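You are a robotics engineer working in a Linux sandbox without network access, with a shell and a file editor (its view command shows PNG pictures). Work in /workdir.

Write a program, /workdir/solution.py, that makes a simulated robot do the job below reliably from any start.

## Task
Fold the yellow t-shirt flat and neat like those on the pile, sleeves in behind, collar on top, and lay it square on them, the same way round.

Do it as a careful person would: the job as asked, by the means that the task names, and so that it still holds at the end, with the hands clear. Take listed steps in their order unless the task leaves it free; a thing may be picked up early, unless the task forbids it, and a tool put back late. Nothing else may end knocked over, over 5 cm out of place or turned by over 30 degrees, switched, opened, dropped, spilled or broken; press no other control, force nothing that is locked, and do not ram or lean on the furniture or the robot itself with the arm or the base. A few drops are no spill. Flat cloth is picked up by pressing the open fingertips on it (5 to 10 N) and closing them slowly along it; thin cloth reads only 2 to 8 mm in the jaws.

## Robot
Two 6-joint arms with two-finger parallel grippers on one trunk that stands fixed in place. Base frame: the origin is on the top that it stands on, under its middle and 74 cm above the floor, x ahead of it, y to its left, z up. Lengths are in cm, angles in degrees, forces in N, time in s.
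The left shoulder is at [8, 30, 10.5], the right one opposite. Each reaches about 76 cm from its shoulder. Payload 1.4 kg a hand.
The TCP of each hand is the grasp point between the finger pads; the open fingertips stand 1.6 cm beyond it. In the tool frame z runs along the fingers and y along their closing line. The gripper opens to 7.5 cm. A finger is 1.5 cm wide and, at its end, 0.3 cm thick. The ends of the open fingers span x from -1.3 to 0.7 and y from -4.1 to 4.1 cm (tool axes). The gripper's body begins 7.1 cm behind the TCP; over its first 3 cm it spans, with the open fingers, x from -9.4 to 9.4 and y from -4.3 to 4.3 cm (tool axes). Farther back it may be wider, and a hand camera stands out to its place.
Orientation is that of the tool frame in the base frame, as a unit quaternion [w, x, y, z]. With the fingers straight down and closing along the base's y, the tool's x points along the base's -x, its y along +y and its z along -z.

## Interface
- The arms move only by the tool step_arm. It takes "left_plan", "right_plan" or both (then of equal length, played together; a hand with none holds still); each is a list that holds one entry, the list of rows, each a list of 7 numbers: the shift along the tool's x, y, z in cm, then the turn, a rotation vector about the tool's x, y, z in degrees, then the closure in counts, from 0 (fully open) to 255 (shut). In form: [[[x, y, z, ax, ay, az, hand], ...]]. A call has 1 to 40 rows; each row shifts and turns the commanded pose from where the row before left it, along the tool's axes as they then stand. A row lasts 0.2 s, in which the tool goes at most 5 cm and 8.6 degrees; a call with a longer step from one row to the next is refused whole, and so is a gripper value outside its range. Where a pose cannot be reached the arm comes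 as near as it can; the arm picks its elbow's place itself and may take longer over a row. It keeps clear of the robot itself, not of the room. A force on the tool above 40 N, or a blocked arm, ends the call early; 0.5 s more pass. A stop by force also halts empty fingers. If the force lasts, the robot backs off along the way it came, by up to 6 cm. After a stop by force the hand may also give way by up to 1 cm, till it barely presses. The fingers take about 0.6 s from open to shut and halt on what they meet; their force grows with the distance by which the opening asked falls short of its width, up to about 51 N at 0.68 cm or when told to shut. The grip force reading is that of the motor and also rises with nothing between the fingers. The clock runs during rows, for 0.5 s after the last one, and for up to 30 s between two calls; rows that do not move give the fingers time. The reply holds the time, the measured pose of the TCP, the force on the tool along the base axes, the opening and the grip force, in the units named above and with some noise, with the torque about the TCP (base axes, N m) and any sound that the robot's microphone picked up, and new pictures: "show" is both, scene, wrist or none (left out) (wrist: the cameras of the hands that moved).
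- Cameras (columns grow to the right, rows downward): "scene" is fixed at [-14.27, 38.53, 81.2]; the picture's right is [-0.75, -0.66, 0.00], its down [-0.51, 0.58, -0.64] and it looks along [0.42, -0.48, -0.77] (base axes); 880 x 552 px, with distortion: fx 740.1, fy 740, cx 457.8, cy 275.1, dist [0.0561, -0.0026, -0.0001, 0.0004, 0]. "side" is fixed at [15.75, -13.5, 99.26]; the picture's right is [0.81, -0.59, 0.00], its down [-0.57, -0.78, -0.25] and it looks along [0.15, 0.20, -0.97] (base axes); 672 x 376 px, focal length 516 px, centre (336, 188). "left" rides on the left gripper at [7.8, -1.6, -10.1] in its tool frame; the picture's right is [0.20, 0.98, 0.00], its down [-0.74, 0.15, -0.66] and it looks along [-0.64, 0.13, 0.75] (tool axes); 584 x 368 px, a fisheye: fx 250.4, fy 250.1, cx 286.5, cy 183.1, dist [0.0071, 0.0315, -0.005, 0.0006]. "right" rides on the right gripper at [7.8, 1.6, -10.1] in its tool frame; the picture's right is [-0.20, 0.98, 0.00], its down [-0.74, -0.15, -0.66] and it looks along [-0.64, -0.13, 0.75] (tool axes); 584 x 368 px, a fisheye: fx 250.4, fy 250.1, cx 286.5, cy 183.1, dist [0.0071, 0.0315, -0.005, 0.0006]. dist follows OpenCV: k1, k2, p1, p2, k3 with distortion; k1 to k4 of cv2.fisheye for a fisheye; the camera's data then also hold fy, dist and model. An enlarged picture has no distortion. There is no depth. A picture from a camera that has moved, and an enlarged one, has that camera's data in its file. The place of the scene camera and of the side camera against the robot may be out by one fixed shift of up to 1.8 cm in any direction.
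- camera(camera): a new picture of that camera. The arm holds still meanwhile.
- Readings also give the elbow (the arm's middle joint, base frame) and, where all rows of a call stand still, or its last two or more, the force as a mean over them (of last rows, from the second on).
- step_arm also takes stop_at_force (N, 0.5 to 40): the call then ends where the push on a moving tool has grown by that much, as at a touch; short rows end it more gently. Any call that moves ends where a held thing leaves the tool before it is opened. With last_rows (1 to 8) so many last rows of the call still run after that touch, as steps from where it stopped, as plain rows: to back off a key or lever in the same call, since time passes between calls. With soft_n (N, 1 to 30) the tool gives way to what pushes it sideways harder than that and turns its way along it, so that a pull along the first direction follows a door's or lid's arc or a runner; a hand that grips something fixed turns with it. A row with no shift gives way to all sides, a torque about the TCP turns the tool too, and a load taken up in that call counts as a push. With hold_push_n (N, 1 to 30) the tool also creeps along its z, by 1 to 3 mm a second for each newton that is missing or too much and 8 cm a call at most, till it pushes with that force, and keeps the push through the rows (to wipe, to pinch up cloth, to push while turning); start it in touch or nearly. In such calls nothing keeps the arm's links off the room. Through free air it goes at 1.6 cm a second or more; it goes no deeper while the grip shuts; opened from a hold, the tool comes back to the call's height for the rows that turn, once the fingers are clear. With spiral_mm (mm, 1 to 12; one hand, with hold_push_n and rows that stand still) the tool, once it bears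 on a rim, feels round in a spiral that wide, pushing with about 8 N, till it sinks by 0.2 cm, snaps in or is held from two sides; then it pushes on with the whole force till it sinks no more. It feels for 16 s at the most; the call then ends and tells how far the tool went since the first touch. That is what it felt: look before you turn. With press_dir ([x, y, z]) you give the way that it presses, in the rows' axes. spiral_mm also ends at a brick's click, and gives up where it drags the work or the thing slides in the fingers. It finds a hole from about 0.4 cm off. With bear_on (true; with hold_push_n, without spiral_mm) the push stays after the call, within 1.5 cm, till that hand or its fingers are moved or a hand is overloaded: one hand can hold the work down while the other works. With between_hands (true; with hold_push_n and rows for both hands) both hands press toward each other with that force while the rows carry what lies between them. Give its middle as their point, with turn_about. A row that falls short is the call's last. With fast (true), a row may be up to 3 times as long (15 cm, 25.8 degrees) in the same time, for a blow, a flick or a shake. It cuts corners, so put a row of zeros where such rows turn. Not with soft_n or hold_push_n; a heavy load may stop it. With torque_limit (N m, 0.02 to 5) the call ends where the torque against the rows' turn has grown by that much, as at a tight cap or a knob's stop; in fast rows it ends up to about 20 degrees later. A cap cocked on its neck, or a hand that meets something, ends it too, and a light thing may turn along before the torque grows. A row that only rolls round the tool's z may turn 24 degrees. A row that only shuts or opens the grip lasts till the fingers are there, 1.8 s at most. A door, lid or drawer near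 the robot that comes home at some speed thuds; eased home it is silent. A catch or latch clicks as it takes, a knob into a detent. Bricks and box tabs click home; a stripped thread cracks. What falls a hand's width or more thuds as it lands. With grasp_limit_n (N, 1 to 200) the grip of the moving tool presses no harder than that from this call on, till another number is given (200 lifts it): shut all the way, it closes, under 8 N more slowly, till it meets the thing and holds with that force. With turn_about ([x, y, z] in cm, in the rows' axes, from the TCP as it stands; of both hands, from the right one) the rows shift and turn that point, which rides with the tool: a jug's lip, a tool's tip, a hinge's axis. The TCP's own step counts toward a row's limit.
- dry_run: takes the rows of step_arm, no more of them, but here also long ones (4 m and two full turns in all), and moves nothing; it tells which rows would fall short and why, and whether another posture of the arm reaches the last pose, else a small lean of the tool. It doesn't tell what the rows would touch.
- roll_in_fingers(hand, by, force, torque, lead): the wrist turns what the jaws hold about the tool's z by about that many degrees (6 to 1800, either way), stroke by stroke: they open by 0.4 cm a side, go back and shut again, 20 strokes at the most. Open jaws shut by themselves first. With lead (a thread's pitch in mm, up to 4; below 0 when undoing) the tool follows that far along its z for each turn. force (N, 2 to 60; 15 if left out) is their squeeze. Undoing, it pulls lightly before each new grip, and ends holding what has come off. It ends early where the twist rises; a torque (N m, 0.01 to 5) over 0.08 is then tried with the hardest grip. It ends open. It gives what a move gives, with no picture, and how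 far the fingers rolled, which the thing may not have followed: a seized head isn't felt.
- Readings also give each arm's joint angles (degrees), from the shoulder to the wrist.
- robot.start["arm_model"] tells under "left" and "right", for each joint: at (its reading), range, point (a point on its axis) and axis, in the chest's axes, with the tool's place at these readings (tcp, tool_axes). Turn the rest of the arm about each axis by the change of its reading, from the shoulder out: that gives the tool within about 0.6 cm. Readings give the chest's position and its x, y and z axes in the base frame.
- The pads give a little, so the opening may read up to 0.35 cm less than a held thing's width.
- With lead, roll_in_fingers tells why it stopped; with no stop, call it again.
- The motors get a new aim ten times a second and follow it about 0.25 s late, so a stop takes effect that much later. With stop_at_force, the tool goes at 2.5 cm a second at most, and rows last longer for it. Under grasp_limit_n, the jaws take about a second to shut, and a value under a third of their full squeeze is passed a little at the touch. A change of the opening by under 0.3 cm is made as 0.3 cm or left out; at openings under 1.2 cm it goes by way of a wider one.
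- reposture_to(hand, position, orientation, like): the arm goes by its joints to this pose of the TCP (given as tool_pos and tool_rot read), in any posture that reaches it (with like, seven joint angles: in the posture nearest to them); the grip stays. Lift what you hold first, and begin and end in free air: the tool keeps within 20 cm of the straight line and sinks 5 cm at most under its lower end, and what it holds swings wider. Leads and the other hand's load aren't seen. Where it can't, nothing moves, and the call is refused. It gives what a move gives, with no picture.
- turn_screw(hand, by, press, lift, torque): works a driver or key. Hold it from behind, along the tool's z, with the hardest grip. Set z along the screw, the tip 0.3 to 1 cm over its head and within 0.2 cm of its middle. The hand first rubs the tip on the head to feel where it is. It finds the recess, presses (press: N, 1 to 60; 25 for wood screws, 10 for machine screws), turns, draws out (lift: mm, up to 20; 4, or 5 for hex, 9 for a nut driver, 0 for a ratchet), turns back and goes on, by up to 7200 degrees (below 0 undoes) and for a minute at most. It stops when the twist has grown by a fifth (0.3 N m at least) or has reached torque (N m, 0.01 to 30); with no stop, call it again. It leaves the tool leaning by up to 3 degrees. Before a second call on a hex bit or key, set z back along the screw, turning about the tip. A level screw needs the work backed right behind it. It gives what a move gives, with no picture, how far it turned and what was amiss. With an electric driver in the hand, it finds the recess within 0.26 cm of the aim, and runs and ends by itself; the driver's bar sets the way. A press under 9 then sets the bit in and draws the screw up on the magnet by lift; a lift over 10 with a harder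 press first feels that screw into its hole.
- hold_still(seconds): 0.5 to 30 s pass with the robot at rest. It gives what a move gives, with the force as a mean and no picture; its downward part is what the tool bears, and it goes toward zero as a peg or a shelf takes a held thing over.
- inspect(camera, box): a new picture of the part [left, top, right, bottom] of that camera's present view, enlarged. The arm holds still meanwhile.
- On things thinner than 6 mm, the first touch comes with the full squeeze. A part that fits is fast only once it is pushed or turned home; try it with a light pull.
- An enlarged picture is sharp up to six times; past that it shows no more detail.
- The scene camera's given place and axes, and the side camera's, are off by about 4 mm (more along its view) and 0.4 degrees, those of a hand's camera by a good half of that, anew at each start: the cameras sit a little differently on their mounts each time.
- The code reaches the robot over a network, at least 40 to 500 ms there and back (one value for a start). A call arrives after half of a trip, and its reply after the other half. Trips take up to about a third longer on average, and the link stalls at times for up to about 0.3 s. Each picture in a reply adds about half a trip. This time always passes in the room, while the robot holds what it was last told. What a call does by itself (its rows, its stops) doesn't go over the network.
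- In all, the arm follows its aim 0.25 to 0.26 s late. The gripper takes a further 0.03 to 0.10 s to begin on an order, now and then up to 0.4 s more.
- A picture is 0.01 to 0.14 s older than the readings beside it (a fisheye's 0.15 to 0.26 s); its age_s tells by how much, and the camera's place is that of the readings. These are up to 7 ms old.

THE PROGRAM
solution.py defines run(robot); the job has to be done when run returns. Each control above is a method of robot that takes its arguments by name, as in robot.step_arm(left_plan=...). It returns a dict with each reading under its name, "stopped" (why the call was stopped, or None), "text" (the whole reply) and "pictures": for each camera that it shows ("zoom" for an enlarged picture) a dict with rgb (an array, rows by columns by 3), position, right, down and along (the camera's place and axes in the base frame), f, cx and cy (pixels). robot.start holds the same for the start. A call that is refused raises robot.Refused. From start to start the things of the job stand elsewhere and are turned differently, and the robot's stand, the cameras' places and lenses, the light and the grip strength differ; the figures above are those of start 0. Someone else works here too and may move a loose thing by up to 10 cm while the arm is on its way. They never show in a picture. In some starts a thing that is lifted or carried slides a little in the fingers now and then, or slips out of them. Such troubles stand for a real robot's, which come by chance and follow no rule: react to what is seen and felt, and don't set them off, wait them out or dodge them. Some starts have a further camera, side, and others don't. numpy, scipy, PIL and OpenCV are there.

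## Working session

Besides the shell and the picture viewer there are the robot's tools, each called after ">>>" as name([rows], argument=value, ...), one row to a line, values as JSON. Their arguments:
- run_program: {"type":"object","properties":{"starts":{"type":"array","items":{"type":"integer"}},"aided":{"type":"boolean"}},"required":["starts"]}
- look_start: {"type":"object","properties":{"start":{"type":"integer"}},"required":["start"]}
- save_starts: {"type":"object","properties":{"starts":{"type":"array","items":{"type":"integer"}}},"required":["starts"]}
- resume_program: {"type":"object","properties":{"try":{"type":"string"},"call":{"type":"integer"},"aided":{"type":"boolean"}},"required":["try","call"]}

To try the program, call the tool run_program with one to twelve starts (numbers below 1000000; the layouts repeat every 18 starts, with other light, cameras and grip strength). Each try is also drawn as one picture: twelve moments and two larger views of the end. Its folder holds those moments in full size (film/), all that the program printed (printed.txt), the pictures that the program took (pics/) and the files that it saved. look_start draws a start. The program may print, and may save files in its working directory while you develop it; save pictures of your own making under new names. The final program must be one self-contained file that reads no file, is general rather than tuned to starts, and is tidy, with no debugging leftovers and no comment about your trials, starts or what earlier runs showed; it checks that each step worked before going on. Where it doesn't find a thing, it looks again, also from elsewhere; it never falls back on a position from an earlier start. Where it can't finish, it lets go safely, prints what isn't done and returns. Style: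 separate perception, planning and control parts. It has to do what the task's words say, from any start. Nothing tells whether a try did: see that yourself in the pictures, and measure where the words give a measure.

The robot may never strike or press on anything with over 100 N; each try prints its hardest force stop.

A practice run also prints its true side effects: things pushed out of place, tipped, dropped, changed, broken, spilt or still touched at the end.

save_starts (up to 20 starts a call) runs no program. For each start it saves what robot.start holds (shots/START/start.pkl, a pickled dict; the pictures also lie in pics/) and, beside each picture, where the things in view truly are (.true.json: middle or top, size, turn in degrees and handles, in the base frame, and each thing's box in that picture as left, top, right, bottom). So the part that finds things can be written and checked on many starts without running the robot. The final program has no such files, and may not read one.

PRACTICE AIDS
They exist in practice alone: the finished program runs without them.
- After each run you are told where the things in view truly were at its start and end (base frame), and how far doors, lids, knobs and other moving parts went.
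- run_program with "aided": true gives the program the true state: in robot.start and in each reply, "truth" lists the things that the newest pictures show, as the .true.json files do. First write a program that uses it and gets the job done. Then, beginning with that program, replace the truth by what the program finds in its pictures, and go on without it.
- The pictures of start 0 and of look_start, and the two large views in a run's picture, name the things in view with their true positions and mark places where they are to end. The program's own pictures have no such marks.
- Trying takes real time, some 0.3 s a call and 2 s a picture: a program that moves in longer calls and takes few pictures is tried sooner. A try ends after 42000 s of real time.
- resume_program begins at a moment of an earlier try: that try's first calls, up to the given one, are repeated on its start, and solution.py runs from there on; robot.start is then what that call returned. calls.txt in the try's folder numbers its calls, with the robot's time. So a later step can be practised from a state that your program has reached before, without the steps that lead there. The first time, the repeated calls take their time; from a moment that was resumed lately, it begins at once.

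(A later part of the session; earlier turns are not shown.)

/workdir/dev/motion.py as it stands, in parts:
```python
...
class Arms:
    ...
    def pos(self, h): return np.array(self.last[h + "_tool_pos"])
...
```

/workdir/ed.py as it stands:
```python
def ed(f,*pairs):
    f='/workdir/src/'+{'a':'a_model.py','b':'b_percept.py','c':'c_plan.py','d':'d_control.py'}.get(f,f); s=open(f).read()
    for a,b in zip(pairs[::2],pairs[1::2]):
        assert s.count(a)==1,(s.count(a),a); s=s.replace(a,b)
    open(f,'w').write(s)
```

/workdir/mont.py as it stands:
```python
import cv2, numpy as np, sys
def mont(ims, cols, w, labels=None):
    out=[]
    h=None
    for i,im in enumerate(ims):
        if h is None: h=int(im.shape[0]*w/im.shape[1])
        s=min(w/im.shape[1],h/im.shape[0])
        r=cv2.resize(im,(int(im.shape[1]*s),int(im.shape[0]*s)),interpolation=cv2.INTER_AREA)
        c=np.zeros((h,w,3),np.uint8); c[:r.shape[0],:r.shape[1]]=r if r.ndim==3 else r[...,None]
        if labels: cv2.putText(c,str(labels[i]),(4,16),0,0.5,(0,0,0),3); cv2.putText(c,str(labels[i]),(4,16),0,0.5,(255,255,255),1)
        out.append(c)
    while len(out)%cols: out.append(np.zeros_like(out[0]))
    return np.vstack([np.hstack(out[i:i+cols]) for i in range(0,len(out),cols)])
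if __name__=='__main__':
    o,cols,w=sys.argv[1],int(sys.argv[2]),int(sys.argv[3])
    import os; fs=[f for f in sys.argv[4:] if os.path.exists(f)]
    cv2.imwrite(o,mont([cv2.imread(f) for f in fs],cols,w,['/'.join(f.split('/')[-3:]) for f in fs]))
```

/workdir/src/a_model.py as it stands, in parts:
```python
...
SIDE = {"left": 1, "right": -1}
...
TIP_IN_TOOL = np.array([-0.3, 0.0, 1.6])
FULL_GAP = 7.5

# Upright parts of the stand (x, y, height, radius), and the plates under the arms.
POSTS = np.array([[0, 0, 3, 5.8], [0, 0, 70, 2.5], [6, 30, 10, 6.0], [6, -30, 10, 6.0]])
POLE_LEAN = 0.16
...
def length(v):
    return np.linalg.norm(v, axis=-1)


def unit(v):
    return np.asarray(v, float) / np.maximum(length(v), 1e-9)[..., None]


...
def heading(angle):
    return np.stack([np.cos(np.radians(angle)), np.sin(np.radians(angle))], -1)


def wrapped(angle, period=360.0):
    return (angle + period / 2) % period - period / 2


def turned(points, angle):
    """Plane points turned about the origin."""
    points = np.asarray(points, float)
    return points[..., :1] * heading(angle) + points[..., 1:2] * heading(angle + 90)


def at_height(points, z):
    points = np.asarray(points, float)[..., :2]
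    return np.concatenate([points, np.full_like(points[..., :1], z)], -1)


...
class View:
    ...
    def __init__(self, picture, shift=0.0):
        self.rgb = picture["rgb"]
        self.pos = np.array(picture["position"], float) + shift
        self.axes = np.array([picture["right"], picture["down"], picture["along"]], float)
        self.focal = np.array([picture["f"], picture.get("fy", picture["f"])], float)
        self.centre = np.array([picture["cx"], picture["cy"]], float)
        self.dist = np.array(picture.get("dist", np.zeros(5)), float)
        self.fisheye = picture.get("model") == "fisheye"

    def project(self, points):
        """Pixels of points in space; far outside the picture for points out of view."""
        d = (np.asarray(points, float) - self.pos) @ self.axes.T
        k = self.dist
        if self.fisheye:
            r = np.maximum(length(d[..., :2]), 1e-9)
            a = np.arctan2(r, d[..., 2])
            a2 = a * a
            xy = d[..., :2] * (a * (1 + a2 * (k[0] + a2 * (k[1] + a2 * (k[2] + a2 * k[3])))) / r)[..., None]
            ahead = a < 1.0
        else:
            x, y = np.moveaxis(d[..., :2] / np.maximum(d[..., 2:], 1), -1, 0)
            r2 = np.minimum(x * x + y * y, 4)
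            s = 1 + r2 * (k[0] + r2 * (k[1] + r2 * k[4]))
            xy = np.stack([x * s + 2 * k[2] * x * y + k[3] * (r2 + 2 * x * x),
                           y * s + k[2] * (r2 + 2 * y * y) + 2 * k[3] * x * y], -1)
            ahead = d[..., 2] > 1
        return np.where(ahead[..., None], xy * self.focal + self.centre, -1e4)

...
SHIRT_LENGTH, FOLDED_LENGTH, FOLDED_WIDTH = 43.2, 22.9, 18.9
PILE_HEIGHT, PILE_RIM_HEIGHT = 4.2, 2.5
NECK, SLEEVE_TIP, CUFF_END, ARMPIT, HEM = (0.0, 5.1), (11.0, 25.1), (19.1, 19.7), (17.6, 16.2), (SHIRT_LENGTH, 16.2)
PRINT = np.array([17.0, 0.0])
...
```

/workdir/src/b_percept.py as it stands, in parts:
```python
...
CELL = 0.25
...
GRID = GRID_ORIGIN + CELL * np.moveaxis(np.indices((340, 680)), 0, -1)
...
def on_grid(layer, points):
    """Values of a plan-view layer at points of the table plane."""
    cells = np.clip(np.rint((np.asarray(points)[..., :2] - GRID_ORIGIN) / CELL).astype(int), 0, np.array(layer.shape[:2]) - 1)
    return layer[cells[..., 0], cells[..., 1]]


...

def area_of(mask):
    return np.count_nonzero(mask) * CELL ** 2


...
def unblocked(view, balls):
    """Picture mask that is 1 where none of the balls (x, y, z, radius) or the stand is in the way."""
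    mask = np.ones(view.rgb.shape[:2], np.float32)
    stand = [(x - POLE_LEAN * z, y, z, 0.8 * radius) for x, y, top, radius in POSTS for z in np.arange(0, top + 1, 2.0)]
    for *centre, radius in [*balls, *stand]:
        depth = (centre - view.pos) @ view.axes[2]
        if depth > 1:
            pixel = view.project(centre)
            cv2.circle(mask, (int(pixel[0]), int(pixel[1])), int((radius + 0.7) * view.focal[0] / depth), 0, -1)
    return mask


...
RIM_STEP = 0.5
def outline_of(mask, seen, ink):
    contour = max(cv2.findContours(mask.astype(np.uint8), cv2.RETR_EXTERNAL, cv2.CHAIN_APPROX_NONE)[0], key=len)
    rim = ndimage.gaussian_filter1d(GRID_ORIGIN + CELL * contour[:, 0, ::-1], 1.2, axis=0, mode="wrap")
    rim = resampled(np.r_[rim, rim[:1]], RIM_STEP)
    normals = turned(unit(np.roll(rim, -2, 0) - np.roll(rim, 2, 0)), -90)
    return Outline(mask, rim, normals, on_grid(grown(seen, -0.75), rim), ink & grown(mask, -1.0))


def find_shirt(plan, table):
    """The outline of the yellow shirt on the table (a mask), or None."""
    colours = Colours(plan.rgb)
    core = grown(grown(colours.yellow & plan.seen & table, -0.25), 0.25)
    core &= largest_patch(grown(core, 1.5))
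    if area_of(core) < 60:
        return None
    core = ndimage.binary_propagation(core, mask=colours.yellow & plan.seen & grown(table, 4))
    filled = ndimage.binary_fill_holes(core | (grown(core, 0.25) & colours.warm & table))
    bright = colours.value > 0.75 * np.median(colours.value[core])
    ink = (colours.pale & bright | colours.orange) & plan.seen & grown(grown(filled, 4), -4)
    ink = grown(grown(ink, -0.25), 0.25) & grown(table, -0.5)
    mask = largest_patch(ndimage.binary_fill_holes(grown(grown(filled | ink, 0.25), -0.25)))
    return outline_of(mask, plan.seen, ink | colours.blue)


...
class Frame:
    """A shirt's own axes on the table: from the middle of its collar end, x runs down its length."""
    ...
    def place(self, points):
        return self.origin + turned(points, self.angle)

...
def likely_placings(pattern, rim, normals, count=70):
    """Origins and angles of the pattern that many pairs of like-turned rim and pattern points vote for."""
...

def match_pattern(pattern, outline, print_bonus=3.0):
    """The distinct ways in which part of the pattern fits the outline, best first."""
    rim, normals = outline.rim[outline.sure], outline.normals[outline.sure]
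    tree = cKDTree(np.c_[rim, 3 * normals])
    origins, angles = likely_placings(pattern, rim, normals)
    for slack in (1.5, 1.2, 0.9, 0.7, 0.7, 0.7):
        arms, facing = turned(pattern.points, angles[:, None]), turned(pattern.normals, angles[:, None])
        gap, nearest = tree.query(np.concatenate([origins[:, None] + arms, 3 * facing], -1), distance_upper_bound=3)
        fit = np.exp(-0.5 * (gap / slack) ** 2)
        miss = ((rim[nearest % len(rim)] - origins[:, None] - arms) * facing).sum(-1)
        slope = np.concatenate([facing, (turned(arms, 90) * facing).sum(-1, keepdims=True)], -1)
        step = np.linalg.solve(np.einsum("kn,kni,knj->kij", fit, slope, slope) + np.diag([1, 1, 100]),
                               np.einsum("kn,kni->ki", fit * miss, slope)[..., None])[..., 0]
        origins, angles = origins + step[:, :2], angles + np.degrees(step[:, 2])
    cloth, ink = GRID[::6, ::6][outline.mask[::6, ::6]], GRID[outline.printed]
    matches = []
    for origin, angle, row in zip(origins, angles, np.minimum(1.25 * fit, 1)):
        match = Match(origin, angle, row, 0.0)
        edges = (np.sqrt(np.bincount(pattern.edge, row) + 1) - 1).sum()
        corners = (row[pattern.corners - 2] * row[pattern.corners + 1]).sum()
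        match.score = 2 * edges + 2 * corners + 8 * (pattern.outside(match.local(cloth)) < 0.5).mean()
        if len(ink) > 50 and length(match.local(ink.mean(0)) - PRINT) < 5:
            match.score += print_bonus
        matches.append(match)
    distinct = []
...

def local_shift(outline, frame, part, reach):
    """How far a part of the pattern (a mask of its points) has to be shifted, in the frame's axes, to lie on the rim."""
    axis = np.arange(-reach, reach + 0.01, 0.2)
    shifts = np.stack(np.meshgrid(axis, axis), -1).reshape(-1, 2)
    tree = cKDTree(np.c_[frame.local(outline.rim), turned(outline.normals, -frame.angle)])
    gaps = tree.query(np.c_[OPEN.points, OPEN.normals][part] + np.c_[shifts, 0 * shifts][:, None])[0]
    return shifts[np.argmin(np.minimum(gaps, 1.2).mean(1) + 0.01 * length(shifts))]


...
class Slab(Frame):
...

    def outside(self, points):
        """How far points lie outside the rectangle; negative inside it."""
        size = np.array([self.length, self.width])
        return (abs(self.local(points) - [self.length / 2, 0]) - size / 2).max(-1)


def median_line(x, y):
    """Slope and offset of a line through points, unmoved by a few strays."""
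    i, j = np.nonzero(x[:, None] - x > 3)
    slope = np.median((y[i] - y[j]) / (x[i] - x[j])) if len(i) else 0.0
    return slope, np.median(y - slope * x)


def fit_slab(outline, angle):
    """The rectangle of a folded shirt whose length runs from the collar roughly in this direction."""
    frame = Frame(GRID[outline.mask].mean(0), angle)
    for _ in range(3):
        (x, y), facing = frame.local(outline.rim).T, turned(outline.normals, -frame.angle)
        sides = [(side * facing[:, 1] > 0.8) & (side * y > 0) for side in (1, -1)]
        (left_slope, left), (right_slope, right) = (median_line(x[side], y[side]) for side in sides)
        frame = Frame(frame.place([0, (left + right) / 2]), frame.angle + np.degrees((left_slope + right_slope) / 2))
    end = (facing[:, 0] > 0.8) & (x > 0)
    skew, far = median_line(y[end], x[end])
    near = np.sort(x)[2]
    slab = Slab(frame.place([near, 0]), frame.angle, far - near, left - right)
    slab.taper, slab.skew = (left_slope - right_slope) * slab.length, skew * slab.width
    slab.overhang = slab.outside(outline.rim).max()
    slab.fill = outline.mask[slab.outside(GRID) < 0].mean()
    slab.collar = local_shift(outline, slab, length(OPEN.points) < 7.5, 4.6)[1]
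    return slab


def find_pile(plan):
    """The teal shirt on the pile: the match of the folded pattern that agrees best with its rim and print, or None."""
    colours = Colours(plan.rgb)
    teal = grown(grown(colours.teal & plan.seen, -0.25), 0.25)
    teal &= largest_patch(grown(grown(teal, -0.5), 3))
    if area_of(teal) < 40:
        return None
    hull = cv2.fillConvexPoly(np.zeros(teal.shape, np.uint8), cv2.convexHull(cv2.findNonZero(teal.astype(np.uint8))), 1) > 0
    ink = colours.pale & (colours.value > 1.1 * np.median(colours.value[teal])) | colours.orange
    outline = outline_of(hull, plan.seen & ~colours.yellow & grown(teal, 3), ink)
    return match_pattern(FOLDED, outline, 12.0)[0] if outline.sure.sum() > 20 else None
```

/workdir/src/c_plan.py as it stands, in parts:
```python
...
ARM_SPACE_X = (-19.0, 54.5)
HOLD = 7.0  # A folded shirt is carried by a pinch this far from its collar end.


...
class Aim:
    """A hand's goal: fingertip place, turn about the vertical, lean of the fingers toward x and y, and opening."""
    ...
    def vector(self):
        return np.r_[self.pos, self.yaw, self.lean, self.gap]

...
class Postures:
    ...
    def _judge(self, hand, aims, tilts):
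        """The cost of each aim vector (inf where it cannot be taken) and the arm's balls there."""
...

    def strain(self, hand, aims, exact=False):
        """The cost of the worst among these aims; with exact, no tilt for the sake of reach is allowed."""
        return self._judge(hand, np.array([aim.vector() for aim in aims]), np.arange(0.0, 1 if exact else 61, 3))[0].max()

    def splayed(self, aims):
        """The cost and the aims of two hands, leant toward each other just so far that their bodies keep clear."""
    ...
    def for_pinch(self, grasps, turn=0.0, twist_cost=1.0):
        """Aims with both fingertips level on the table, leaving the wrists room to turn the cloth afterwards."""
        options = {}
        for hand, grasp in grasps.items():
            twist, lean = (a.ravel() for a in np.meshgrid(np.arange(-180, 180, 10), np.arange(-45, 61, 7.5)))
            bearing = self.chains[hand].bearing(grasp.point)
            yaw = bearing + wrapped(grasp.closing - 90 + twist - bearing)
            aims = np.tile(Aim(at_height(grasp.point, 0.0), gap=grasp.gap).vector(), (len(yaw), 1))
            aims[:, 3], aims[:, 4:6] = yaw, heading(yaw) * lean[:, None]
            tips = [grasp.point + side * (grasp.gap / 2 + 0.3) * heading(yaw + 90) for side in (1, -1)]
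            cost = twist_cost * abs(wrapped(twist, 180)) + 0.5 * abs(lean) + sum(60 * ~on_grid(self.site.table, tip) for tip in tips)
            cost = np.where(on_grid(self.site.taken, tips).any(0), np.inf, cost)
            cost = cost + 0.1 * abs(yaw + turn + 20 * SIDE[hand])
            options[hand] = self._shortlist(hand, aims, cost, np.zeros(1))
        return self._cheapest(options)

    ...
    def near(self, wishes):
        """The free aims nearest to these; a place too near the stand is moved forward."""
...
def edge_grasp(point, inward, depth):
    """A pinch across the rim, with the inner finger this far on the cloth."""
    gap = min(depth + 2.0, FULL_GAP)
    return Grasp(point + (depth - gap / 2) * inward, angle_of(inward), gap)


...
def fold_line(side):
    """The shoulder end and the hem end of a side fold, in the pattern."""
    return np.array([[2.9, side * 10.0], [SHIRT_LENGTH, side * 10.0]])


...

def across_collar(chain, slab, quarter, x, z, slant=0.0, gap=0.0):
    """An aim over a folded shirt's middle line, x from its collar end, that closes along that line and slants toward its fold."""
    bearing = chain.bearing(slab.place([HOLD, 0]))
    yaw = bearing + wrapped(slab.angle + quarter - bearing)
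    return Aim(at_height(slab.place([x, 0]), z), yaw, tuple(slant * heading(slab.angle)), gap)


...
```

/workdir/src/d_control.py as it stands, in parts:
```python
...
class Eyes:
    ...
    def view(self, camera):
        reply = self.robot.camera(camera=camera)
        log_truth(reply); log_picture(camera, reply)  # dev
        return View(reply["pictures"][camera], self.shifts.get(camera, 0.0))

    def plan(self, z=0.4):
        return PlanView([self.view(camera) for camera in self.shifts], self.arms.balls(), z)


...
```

View /workdir/tmp/a.jpg

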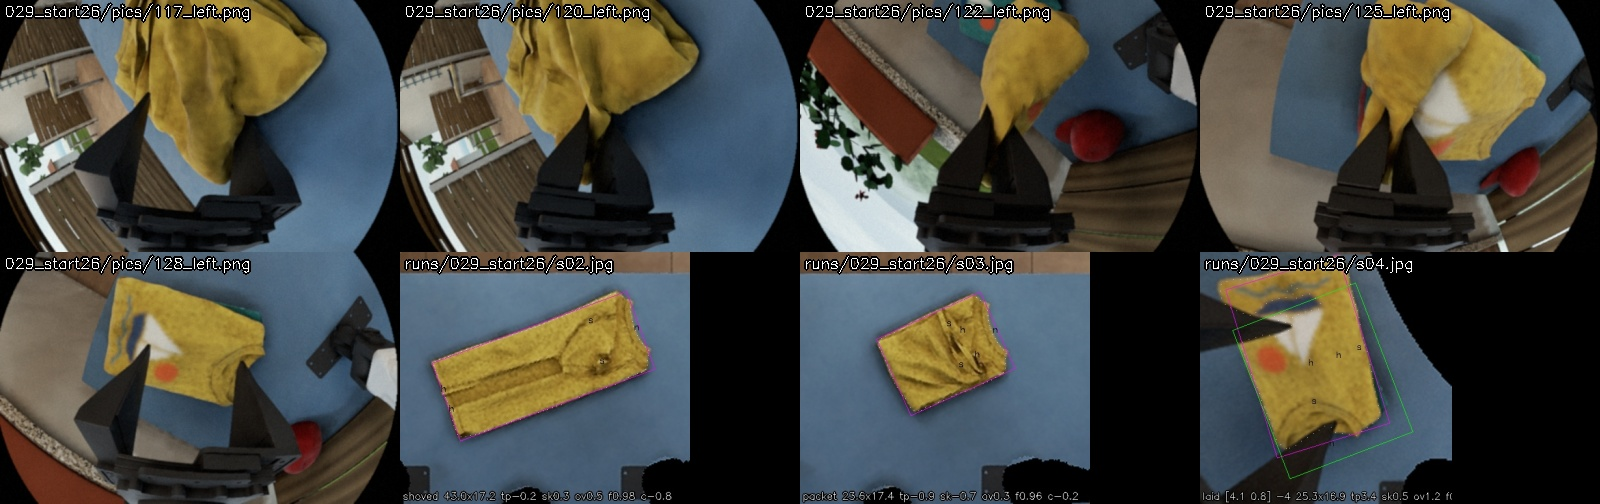

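```bash
cd /workdir && grep -E "truth \[|aim" runs/027_start26/log.txt | sed -n '12,27p' | cut -c1-135; echo; grep -E "truth \[" runs/029_start26/log.txt | cut -c1-135; python mont.py tmp/a.jpg 7 228 runs/017_start36/s{03,04,05,06,07,08,09,10,11,12,13,14}.jpg runs/017_start33/s{03,04,05,06,07,08,09,10,11}.jpg
```

```text
      truth [[21.6, 20.6, 0.8], [39.3, 20.6, 0.2], [47.8, -12.6, 0.1], [28.6, -14.0, 0.7]] neck [23.6, -22.5, 0.2] open 0.71 top 3.3
    left aim [ 31.   42.   14.  -10.    0.    0.    4.5] err [-0.1 -0.1 -0.1] w 4.49 F [-3.5, 0.1, -1.7]
    right aim [ 31.  -42.   14.   10.    0.    0.    4.5] err [-0.1  0.1 -0.1] w 4.47 F [-2.5, 0.3, -2.0]
      truth [[21.4, 19.2, 0.7], [38.8, 20.3, 0.2], [47.8, -12.7, 0.1], [28.7, -14.1, 0.8]] neck [23.8, -22.5, 0.2] open 0.75 top 2.5
    left aim [ 38.3  17.9   2.5 -88.6   0.   -0.    5. ] err [-0.3 -0.2  0.8] w 5.08 F [-0.1, -0.5, 1.2]
    right aim [ 46.2  -9.4   2.5 101.4  -0.    0.    5.5] err [-0.5  0.2  0.9] w 5.32 F [-0.6, 0.7, 0.9]
    left aim [ 38.3  17.9   3.  -88.6   0.   -0.    0. ] err [-0.1  0.1 -1.1] w 0.29 F [0.8, -0.1, -0.9]
    right aim [ 46.2  -9.4   3.  101.4  -0.    0.    0. ] err [0.3 0.3 0.2] w 0.33 F [-3.2, -1.0, -0.7]
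      truth [[23.5, 19.9, 0.9], [38.4, 19.8, 2.4], [48.3, -11.6, 3.8], [31.3, -13.3, 0.8]] neck [26.7, -21.7, 0.2] open 0.73 top 5.6
    left aim [ 29.9  17.7   1.8 -88.6  20.    0.5   0. ] err [-0.5  0.1 -0.3] w 0.29 F [3.0, -2.6, -0.2]
    right aim [ 23.4 -10.    1.8 101.4  20.    0.5   0. ] err [-0.4 -0.  -0.4] w 0.33 F [1.5, 3.1, 0.0]
      truth [[23.5, 19.9, 0.9], [29.8, 20.4, 1.7], [24.5, -13.4, 2.8], [31.2, -13.3, 0.5]] neck [26.7, -21.8, 0.2] open 0.5 top 3.4
    left aim [ 31.   42.   14.  -10.    0.    0.    4.5] err [ 0.1  0.4 -0.1] w 4.36 F [-2.7, 0.2, -2.0]
    right aim [ 31.  -42.   14.   10.    0.    0.    4.5] err [ 0.2 -0.4 -0.4] w 4.53 F [-2.6, 0.1, -1.9]
      truth [[23.5, 19.9, 0.9], [28.3, 20.3, 1.9], [22.8, -12.7, 3.3], [31.2, -13.3, 0.5]] neck [26.7, -21.8, 0.2] open 0.5 top 3.3
    left aim [25.4 19.3  2.5  0.4  0.   0.   6. ] err [-0.8  0.3  0.7] w 5.96 F [-0.1, 0.5, 1.3]

      truth [[23.5, 19.9, 0.9], [28.3, 20.3, 1.9], [22.8, -12.7, 3.3], [31.2, -13.3, 0.5]] neck [26.7, -21.8, 0.2] open 0.5 top 3.3
      truth [[21.6, 15.6, 0.9], [25.7, 17.4, 1.8], [31.6, -16.0, 3.0], [40.0, -13.4, 0.5]] neck [38.5, -22.9, 0.2] open 0.51 top 3.0
      truth [[21.6, 15.6, 0.9], [25.7, 17.3, 1.8], [31.6, -15.7, 3.2], [40.0, -13.4, 0.5]] neck [38.5, -22.9, 0.2] open 0.51 top 3.2
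      truth [[20.4, 14.8, 4.3], [24.8, 18.5, 3.2], [30.4, -13.8, 3.2], [39.1, -12.0, 0.5]] neck [37.1, -21.5, 0.2] open 0.48 top 5.5
      truth [[26.6, -3.9, 11.7], [32.5, -0.1, 10.3], [30.5, -13.8, 3.2], [39.1, -12.0, 0.5]] neck [37.1, -21.5, 0.2] open 0.33 top 12.6
      truth [[26.6, -3.9, 11.6], [32.5, -0.1, 10.2], [30.5, -13.8, 3.2], [39.1, -12.0, 0.5]] neck [37.1, -21.5, 0.2] open 0.33 top 12.5
      truth [[30.2, -15.0, 4.5], [35.4, -10.5, 4.0], [30.9, -15.6, 1.6], [39.3, -12.7, 0.5]] neck [38.0, -22.2, 0.2] open 0.28 top 5.4
      truth [[30.2, -14.9, 4.6], [35.6, -10.6, 4.0], [31.0, -15.6, 1.6], [39.3, -12.7, 0.5]] neck [38.0, -22.2, 0.2] open 0.28 top 5.4
      truth [[32.9, -18.5, 3.6], [38.0, -15.5, 1.3], [30.9, -15.2, 2.1], [39.4, -12.7, 0.5]] neck [38.0, -22.2, 0.2] open 0.29 top 4.1
      truth [[32.7, -20.0, 3.5], [38.2, -17.4, 1.4], [31.0, -16.4, 2.1], [39.8, -14.7, 0.5]] neck [37.6, -24.0, 0.2] open 0.27 top 4.8
      truth [[32.8, -20.0, 3.4], [37.8, -17.6, 1.4], [31.0, -16.5, 2.1], [39.9, -15.2, 0.5]] neck [37.4, -24.6, 0.2] open 0.26 top 4.5
      truth [[21.5, 45.3, 13.4], [18.8, 49.1, 16.6], [20.3, 42.5, 15.6], [14.2, 49.9, 17.0]] neck [15.5, 49.3, 8.0] open 0.1 top 32.2
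      truth [[21.9, 45.3, 13.4], [19.5, 49.2, 16.6], [20.3, 42.4, 15.6], [14.6, 49.5, 16.2]] neck [15.3, 48.4, 7.9] open 0.1 top 32.2
      truth [[33.3, 48.4, 4.3], [32.2, 52.3, 4.3], [34.4, 45.3, 4.5], [26.7, 51.7, 5.0]] neck [20.4, 49.2, 4.3] open 0.24 top 10.5
      truth [[33.3, 48.3, 4.3], [32.2, 52.3, 4.3], [34.5, 45.3, 4.5], [26.7, 51.8, 5.0]] neck [20.6, 49.3, 4.3] open 0.29 top 8.3
```

View /workdir/tmp/a.jpg

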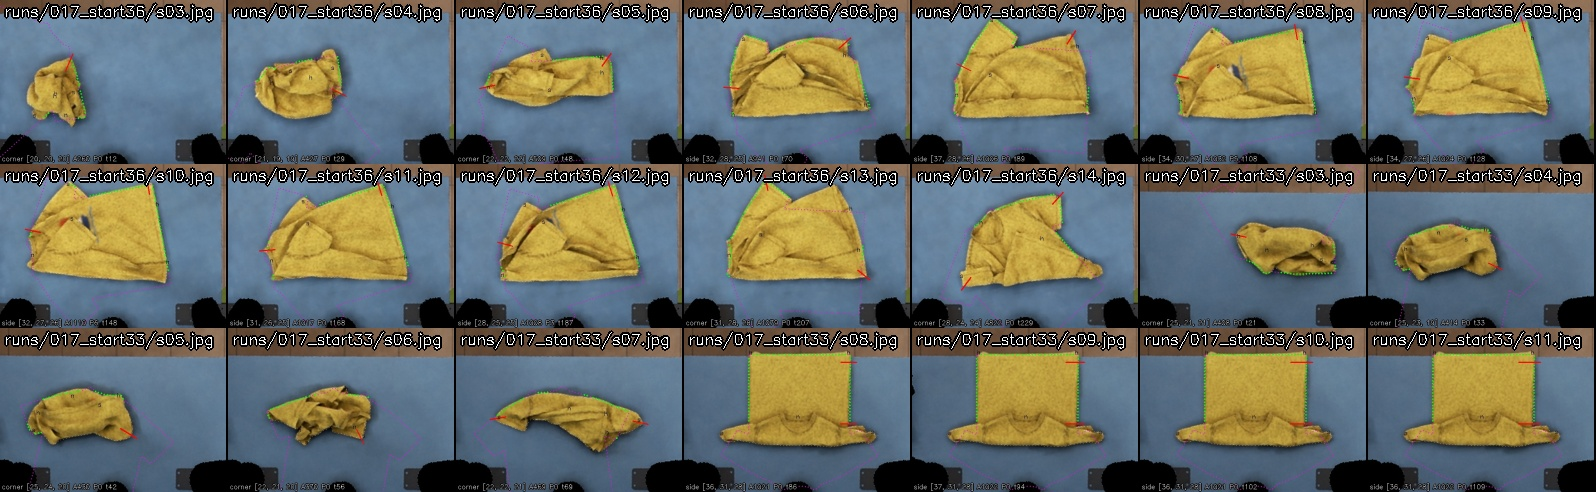

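```bash
cd /workdir && mkdir -p tmp/src_ctx5 && cp src/* tmp/src_ctx5/ && cat > tmp/p.py <<'EOF'
from ed import ed
import re
ed('a','''FULL_GAP = 7.5
''','''FULL_GAP = 7.5
SHUT_FINGERS = np.array([[x, side * y, z] for side in (1, -1) for x, y, z in
                         ((1.0, 0.6, 1.9), (-1.6, 0.6, 1.9), (1.8, 3.3, -4.5), (-5.0, 3.3, -4.5), (1.0, 4.8, -7.5), (-6.0, 4.8, -7.5))])
''',
'''PILE_HEIGHT, PILE_RIM_HEIGHT = 4.2, 2.5''','''PILE_HEIGHT, PILE_RIM_HEIGHT, PACKET_RIM_HEIGHT = 4.2, 2.5, 1.6''')
ed('b','''def area_of(mask):''','''def hull_of(mask):
    corners = cv2.convexHull(cv2.findNonZero(mask.astype(np.uint8)))
    return cv2.fillConvexPoly(np.zeros(mask.shape, np.uint8), corners, 1) > 0


def depth_of(mask):
    """For each cell, how far it lies inside the mask."""
    return CELL * cv2.distanceTransform(mask.astype(np.uint8), cv2.DIST_L2, 5)


def area_of(mask):''',
'''    mask = np.ones(view.rgb.shape[:2], np.float32)
''','''    mask = view.clear.copy()
''',
'''    hull = cv2.fillConvexPoly(np.zeros(teal.shape, np.uint8), cv2.convexHull(cv2.findNonZero(teal.astype(np.uint8))), 1) > 0
''','',
'outline_of(hull, plan','outline_of(hull_of(teal), plan',
'''def find_shirt(plan, table):
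    """The outline of the yellow shirt on the table (a mask), or None."""''','''def find_shirt(plan, table, folded=False):
    """The outline of the yellow shirt on the table (a mask), or None. A folded one is taken to run straight where it is hidden."""''',
'''    return outline_of(mask, plan.seen, ink | colours.blue)''','''    if folded:
        mask |= hull_of(mask) & ~plan.seen
    return outline_of(mask, plan.seen, ink | colours.blue)''',
'''def match_pattern(pattern, outline, print_bonus=3.0):
    """The distinct ways in which part of the pattern fits the outline, best first."""
    rim, normals = outline.rim[outline.sure], outline.normals[outline.sure]
    tree = cKDTree(np.c_[rim, 3 * normals])
    origins, angles = likely_placings(pattern, rim, normals)
    for slack in (1.5, 1.2, 0.9, 0.7, 0.7, 0.7):
        arms, facing = turned(pattern.points, angles[:, None]), turned(pattern.normals, angles[:, None])''',
'''def settle(points, normals, outline, origins, angles):
    """Shifts and turns each placing of a shape till it lies best on the rim. Returns origins, angles and the fit of each point."""
    rim = outline.rim[outline.sure]
    tree = cKDTree(np.c_[rim, 3 * outline.normals[outline.sure]])
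    for slack in (1.5, 1.2, 0.9, 0.7, 0.7, 0.7):
        arms, facing = turned(points, angles[:, None]), turned(normals, angles[:, None])''',
'''    cloth, ink = GRID[::6''','''    return origins, angles, np.minimum(1.25 * fit, 1)


def match_pattern(pattern, outline, print_bonus=3.0):
    """The distinct ways in which part of the pattern fits the outline, best first."""
    placings = likely_placings(pattern, outline.rim[outline.sure], outline.normals[outline.sure])
    cloth, ink = GRID[::6''',
'zip(origins, angles, np.minimum(1.25 * fit, 1))','zip(*settle(pattern.points, pattern.normals, outline, *placings))',
'''def local_shift(''','''def follow(frame, before, part, after, shift):
    """The frame of a part of the rim (a mask of its points) that should have moved by about this shift; None if it lies elsewhere."""
    origins, angles, fit = settle(frame.local(before.rim[part]), turned(before.normals[part], -frame.angle), after,
                                  frame.origin + np.outer([1.0, 0.5, 0.0], shift), np.full(3, frame.angle))
    best = np.argmax(fit.sum(1) - np.arange(3))
    return Frame(origins[best], angles[best]) if fit[best].sum() * RIM_STEP > 10 else None


def print_area(outline, frame):
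    """How much of the print shows, where it belongs."""
    return area_of(outline.printed & (length(frame.local(GRID) - PRINT) < 9))


def local_shift(''',
'''def fit_slab(''','''def folded_edge(outline, frame, side):
    """How far a shirt's folded side lies from its middle line at the collar and at the hem, and by how much it bulges."""
    (x, y), facing = (frame.local(outline.rim) * [1, side]).T, side * turned(outline.normals, -frame.angle)[:, 1]
    slope, offset = median_line(x[facing > 0.8], y[facing > 0.8])
    return offset + slope * np.array([0, SHIRT_LENGTH]), (y - slope * x - offset).max()


def fit_slab(''')
ed('a','''        self.fisheye = picture.get("model") == "fisheye"
''','''        self.fisheye = picture.get("model") == "fisheye"
        self.clear = np.ones(self.rgb.shape[:2], np.float32)

    def block(self, corners):
        """Marks as hidden what lies behind the solid with these corners."""
        pixels = self.project(corners, np.pi / 2)
        cv2.fillConvexPoly(self.clear, cv2.convexHull(np.rint(pixels).astype(np.int32)), 0)
''','def project(self, points):','def project(self, points, widest=1.0):','ahead = a < 1.0','ahead = a < widest')
s=open('src/c_plan.py').read()
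s=s[:s.index('def across_collar')]
s=s.replace('''HOLD = 7.0  # A folded shirt is carried by a pinch this far from its collar end.
''','''PACKET_LENGTH = 22.0  # The shirt is folded to this length; it grows a little as it is turned over.
SCOOP_SLANT, SCOOP_DEPTH = 45.0, 6.5
''').replace('side * 10.0], [SHIRT_LENGTH, side * 10.0]','side * 10.2], [SHIRT_LENGTH, side * 10.4]')
s+='''def shoulder_grasps(outline, match, site, depth):
    """Pinches on the rim nearest to where the far shoulder and hem corner belong, whether or not they lie flat."""
    free = np.flatnonzero(on_grid(site.free, outline.rim - outline.normals) & outline.sure)
    wanted = match.place(np.array([(6.0, 16.0), HEM]) * [1, far_side(match)])
    picks = free[length(outline.rim[free] - wanted[:, None]).argmin(1)] if len(free) else []
    return [[edge_grasp(outline.rim[i], -outline.normals[i], depth) for i in picks]] if len(picks) else []


def far_side(frame):
    """The sign of y, in a shirt's frame, on the side away from the robot."""
    return 1 if wrapped(frame.angle) < 0 else -1


def plan_fetch(postures, outline, pile):
    """A pinch on a shirt that lies on or beside the pile, or None."""
    depth, beside = depth_of(outline.mask), pile.outside(GRID)
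    cost = np.where((depth > 1) & (abs(beside) > 2) & postures.site.table, 0.1 * length(GRID - postures.site.centre) - np.minimum(depth, 5), np.inf)
    while cost.min() < np.inf:
        cell = np.unravel_index(np.argmin(cost), cost.shape)
        point = at_height(GRID[cell], (PILE_HEIGHT + 0.5) * (beside[cell] < 0))
        options = [(hand, Aim(point, postures.facing(hand, point, pile.angle + quarter), gap=6.0)) for hand in HANDS for quarter in (0, 90, 180, 270)
                   if (pile.outside(point[:2] + np.outer([3, -3], heading(pile.angle + quarter + 90))) * np.sign(beside[cell])).min() > 1]
        strains = [postures.strain(hand, [aim], exact=True) for hand, aim in options]
        if min(strains, default=np.inf) < np.inf:
            return dict([options[np.argmin(strains)]])
        cost[length(GRID - point[:2]) < 4] = np.inf
    return None


def plan_shove(postures, outline, frame, goal, z):
    """The hand, and its aims before and after, that slide the shirt from one frame toward another by pressing on it; or None.

    The fingers press where the friction under the shirt has its line of action, so that the cloth keeps its shape."""
    cells = GRID[::4, ::4][outline.mask[::4, ::4]]
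    middle = cells.mean(0)
    turn = np.clip(wrapped(goal.angle - frame.angle), -90, 90)
    moved = Frame(goal.place(frame.local(middle)), turn)
    slip = unit(moved.place(cells - middle) - cells)
    pull, moment = slip.mean(0), (turned(cells - middle, 90) * slip).sum(1).mean()
    depth = depth_of(outline.mask)
    inner = GRID[depth > min(8.0, depth.max() - 0.5)]
    point = inner[np.argmin(length(inner - middle - turned(pull, -90) * moment / (pull @ pull + 0.1)))]
    start, end = at_height(point, z), at_height(moved.place(point - middle), z)
    options = [(hand, Aim(start, yaw, gap=FULL_GAP), Aim(end, yaw + 1.08 * turn, gap=FULL_GAP))
               for hand in HANDS for yaw in postures.chains[hand].bearing(start) + np.arange(-105, 106, 15)]
    costs = [postures.strain(hand, aims, exact=True) + 0.3 * length(start[:2] - postures.chains[hand].foot)
             + 0.1 * abs(wrapped(aims[0].yaw - frame.angle, 180)) for hand, *aims in options]
    return options[np.argmin(costs)] if min(costs) < np.inf else None


@dataclass
class Flip:
    """How both hands take an edge of the shirt and lay it over.

    ends are the hands' last places in the shirt's frame, way is their direction on the table,
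    and still marks the part of the rim that stays lying."""
    aims: dict
    ends: dict
    way: np.ndarray
    height: float
    slant: float
    still: np.ndarray = None

    def drag(self):
        """How far the inner fingers draw the shirt along as they close."""
        return -0.42 * np.mean([aim.gap for aim in self.aims.values()]) * self.way

    def course(self, postures, frame):
        """The cost and the stops of the hands' arcs over a shirt that lies in this frame."""
        runs = {hand: frame.place(self.ends[hand]) - aim.pos[:2] for hand, aim in self.aims.items()}
        costs, stops = zip(*(postures.splayed({
            hand: Aim(at_height(aim.pos[:2] + share * runs[hand], self.height + rise * min(length(runs[hand]), 21.0)),
                      aim.yaw, tuple(aim.lean - share ** 3 * self.slant * self.way)) for hand, aim in self.aims.items()})
            for share, rise in ((0.25, 0.29), (0.57, 0.36), (0.83, 0.23), (1.0, 0.0))))
        return sum(costs), stops


def side_flip_grasps(outline, match):
    """Pinches across the far cuff and the far side seam, at the hem."""
    side = far_side(match)
    inward, local = -side * heading(match.angle + 90), match.local(outline.rim) * [1, side]
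    facing = np.flatnonzero(outline.normals @ inward < -0.5)
    corner = local[np.argmax(local @ [0.6, 0.8])]
    picks = (facing[np.argmin(length(local[facing] - wanted))] for wanted in ((13.0, 23.0), corner - (2.0, 0.0)))
    return [edge_grasp(outline.rim[i], inward, depth) for i, depth in zip(picks, (3.5, 3.0))]


def plan_side_flip(postures, outline, match, near):
    """The flip of the far side, given how far the near fold lies from the middle line at collar and hem; or None."""
    side, aims = far_side(match), postures.share(side_flip_grasps(outline, match))
    if aims is None:
        return None
    ends = {}
    for hand, aim in aims.items():
        x, y = match.local(aim.pos) * [1, side]
        fold = FOLDED_WIDTH - np.interp(x, (0, SHIRT_LENGTH), near) + 0.5 * (near[0] - FOLDED_WIDTH / 2)
        ends[hand] = x, side * (2 * fold - y + aim.gap / 2)
    return Flip(aims, ends, -side * heading(match.angle + 90), 1.8, 20.0, side * match.local(outline.rim)[:, 1] < 6)


def plan_hem_flip(postures, strip):
    """The flip of a strip's hem onto its shoulders, or None where the two arms have no room for it."""
    side, way, depth = far_side(strip), -heading(strip.angle), 3.2
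    across = {hand: -SIDE[hand] * (strip.width / 2 - 2.6) for hand in HANDS}
    grasps = {hand: edge_grasp(strip.place([strip.length + strip.skew * y / strip.width, y]), way, depth) for hand, y in across.items()}
    cost, aims = postures.splayed({hand: Aim(at_height(grasp.point, 0.0), wrapped(strip.angle + side * 90), gap=grasp.gap)
                                   for hand, grasp in grasps.items()})
    flip = Flip(aims, {hand: (2 * PACKET_LENGTH - strip.length + depth + 1.8, y) for hand, y in across.items()}, way, 2.5, 0.0)
    return flip if cost < 25 and flip.course(postures, Frame(strip.origin + flip.drag(), strip.angle))[0] < 90 else None


def place_for_hem_flip(postures, strip):
    """Where the strip has to lie for that flip, or None."""
    sign = -far_side(strip)
    for dx, dy, turn in sorted(itertools.product((0, -2, 2), (0, -2, 2, 4, 6, 8), (0, -6, 8)), key=lambda d: length(np.array(d) * [1, 1, 0.3])):
        goal = strip.moved([30 + dx, sign * (dy - 4)], sign * (110 + turn))
        if not postures.site.taken[goal.outside(GRID) < -1].any() and plan_hem_flip(postures, goal):
            return goal
    return None


def along_middle(postures, hand, quarter, slab, x, z, slant, gap=0.0):
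    """An aim over a folded shirt's middle line, x from its collar end, that closes along that line and slants toward the collar."""
    return Aim(at_height(slab.place([x, 0]), z), postures.facing(hand, slab.middle(), slab.angle + quarter), tuple(-slant * heading(slab.angle)), gap)


@dataclass
class Scoop:
    """How a hand slides a finger under the packet's folded end, shuts on it and lifts it till it hangs."""
    outside: Aim
    inside: Aim
    shut: Aim
    lifting: list


def plan_scoop(postures, hand, quarter, packet):
    """The scoop, or None where the hand cannot make it."""
    def aim(depth, z, slant=SCOOP_SLANT, gap=0.0):
        ahead, up = gap / 2 * heading(slant)
        return along_middle(postures, hand, quarter, packet, packet.length - depth - ahead, z + up, slant, gap)

    low = [aim(-3.0, 0.0, gap=FULL_GAP), aim(SCOOP_DEPTH, 0.0, gap=FULL_GAP), aim(SCOOP_DEPTH, 2.0)]
    lifting = [aim(SCOOP_DEPTH + 3, 9.0, SCOOP_SLANT / 2), aim(SCOOP_DEPTH + 8, packet.length - 4, 0.0), aim(packet.length - 5, packet.length + 6, 0.0)]
    fits = on_grid(postures.site.free, packet.place([packet.length + 4, 0]))
    return Scoop(*low, lifting) if fits and postures.strain(hand, low, exact=True) + postures.strain(hand, lifting) < 20 else None


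def place_for_scoop(postures, hand, quarter, packet):
    """Where the packet has to lie for that scoop, or None."""
    for angle, x, y in itertools.product((115, 130, 100), (32, 29), (13, 9, 16)):
        goal = packet.moved([x, -SIDE[hand] * y], SIDE[hand] * angle)
        if plan_scoop(postures, hand, quarter, goal):
            return goal
    return None


@dataclass
class Laying:
    """How a hand lowers the hanging packet onto the pile, collar first, and draws off over the folded end."""
    hand: str
    quarter: float
    cost: float
    above: Aim
    lowering: list
    leaving: list


def laying_by(postures, hand, quarter, packet, pile, beyond):
    def stop(x, up, slant, gap=0.0):
        changes = np.arange(-40, 41, 5)
        options = [along_middle(postures, hand, quarter, pile, x, PILE_HEIGHT + up, slant + change, gap) for change in changes]
        costs = postures.strains(hand, options, exact=up < 3) + 0.4 * abs(changes)
        return costs.min(), options[np.argmin(costs)]

    end, hang = (pile.length + packet.length) / 2 - 5.5 + beyond, packet.length - 4.0
    arc = [(end - hang * (1 - ahead), 1.5 + (hang - 1) * up, turn / 6) for turn in (0, 25, 50, 70, 90) for up, ahead in [heading(turn)]]
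    costs, aims = zip(*(stop(*place) for place in [(end - hang - 1, hang + 5, 0), *arc,
                                                   (end + 4, 2.2, 15, 5.0), (end + 9, 3.0, 15, 5.0), (end + 9, 9.0, 0, 5.0)]))
    crowding = max(15.0 - length(aims[0].pos[:2] - postures.chains[hand].foot), 0)
    return Laying(hand, quarter, np.mean(costs) + 2 * beyond + 8 * crowding, aims[0], aims[1:-3], aims[-3:])


def plan_laying(postures, packet, pile):
    """The best laying, or None. Where the collar end of the pile is too near the arm, the packet is laid a little beyond it."""
    hand = "left" if pile.middle()[1] > 0 else "right"
    plans = [laying_by(postures, hand, quarter, packet, pile, beyond) for quarter in (90, -90) for beyond in np.arange(0, 11, 1.5)]
    return min((plan for plan in plans if plan.cost < np.inf), key=lambda plan: plan.cost, default=None)
'''
open('src/c_plan.py','w').write(s)
ed('c','''    def strain(self, hand, aims, exact=False):
        """The cost of the worst among these aims; with exact, no tilt for the sake of reach is allowed."""
        return self._judge(hand, np.array([aim.vector() for aim in aims]), np.arange(0.0, 1 if exact else 61, 3))[0].max()
''','''    def strains(self, hand, aims, exact=False):
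        """The cost of each of these aims; with exact, no tilt for the sake of reach is allowed."""
        return self._judge(hand, np.array([aim.vector() for aim in aims]), np.arange(0.0, 1 if exact else 61, 3))[0]

    def strain(self, hand, aims, exact=False):
        return self.strains(hand, aims, exact).max()

    def facing(self, hand, place, yaw):
        """This yaw, give or take full turns, as the wrist takes it at that place."""
        bearing = self.chains[hand].bearing(place)
        return bearing + wrapped(yaw - bearing)
''','''            bearing = self.chains[hand].bearing(grasp.point)
            yaw = bearing + wrapped(grasp.closing - 90 + twist - bearing)
''','''            yaw = self.facing(hand, grasp.point, grasp.closing - 90 + twist)
''')
ed('b','''    def outside(self, points):
        """How far points lie outside the rectangle''','''    def moved(self, middle, angle):
        return replace(self, origin=middle - self.length / 2 * heading(angle), angle=angle)

    def outside(self, points):
        """How far points lie outside the rectangle''')
EOF
PYTHONPATH=. python tmp/p.py
```

```text
(no output)
```

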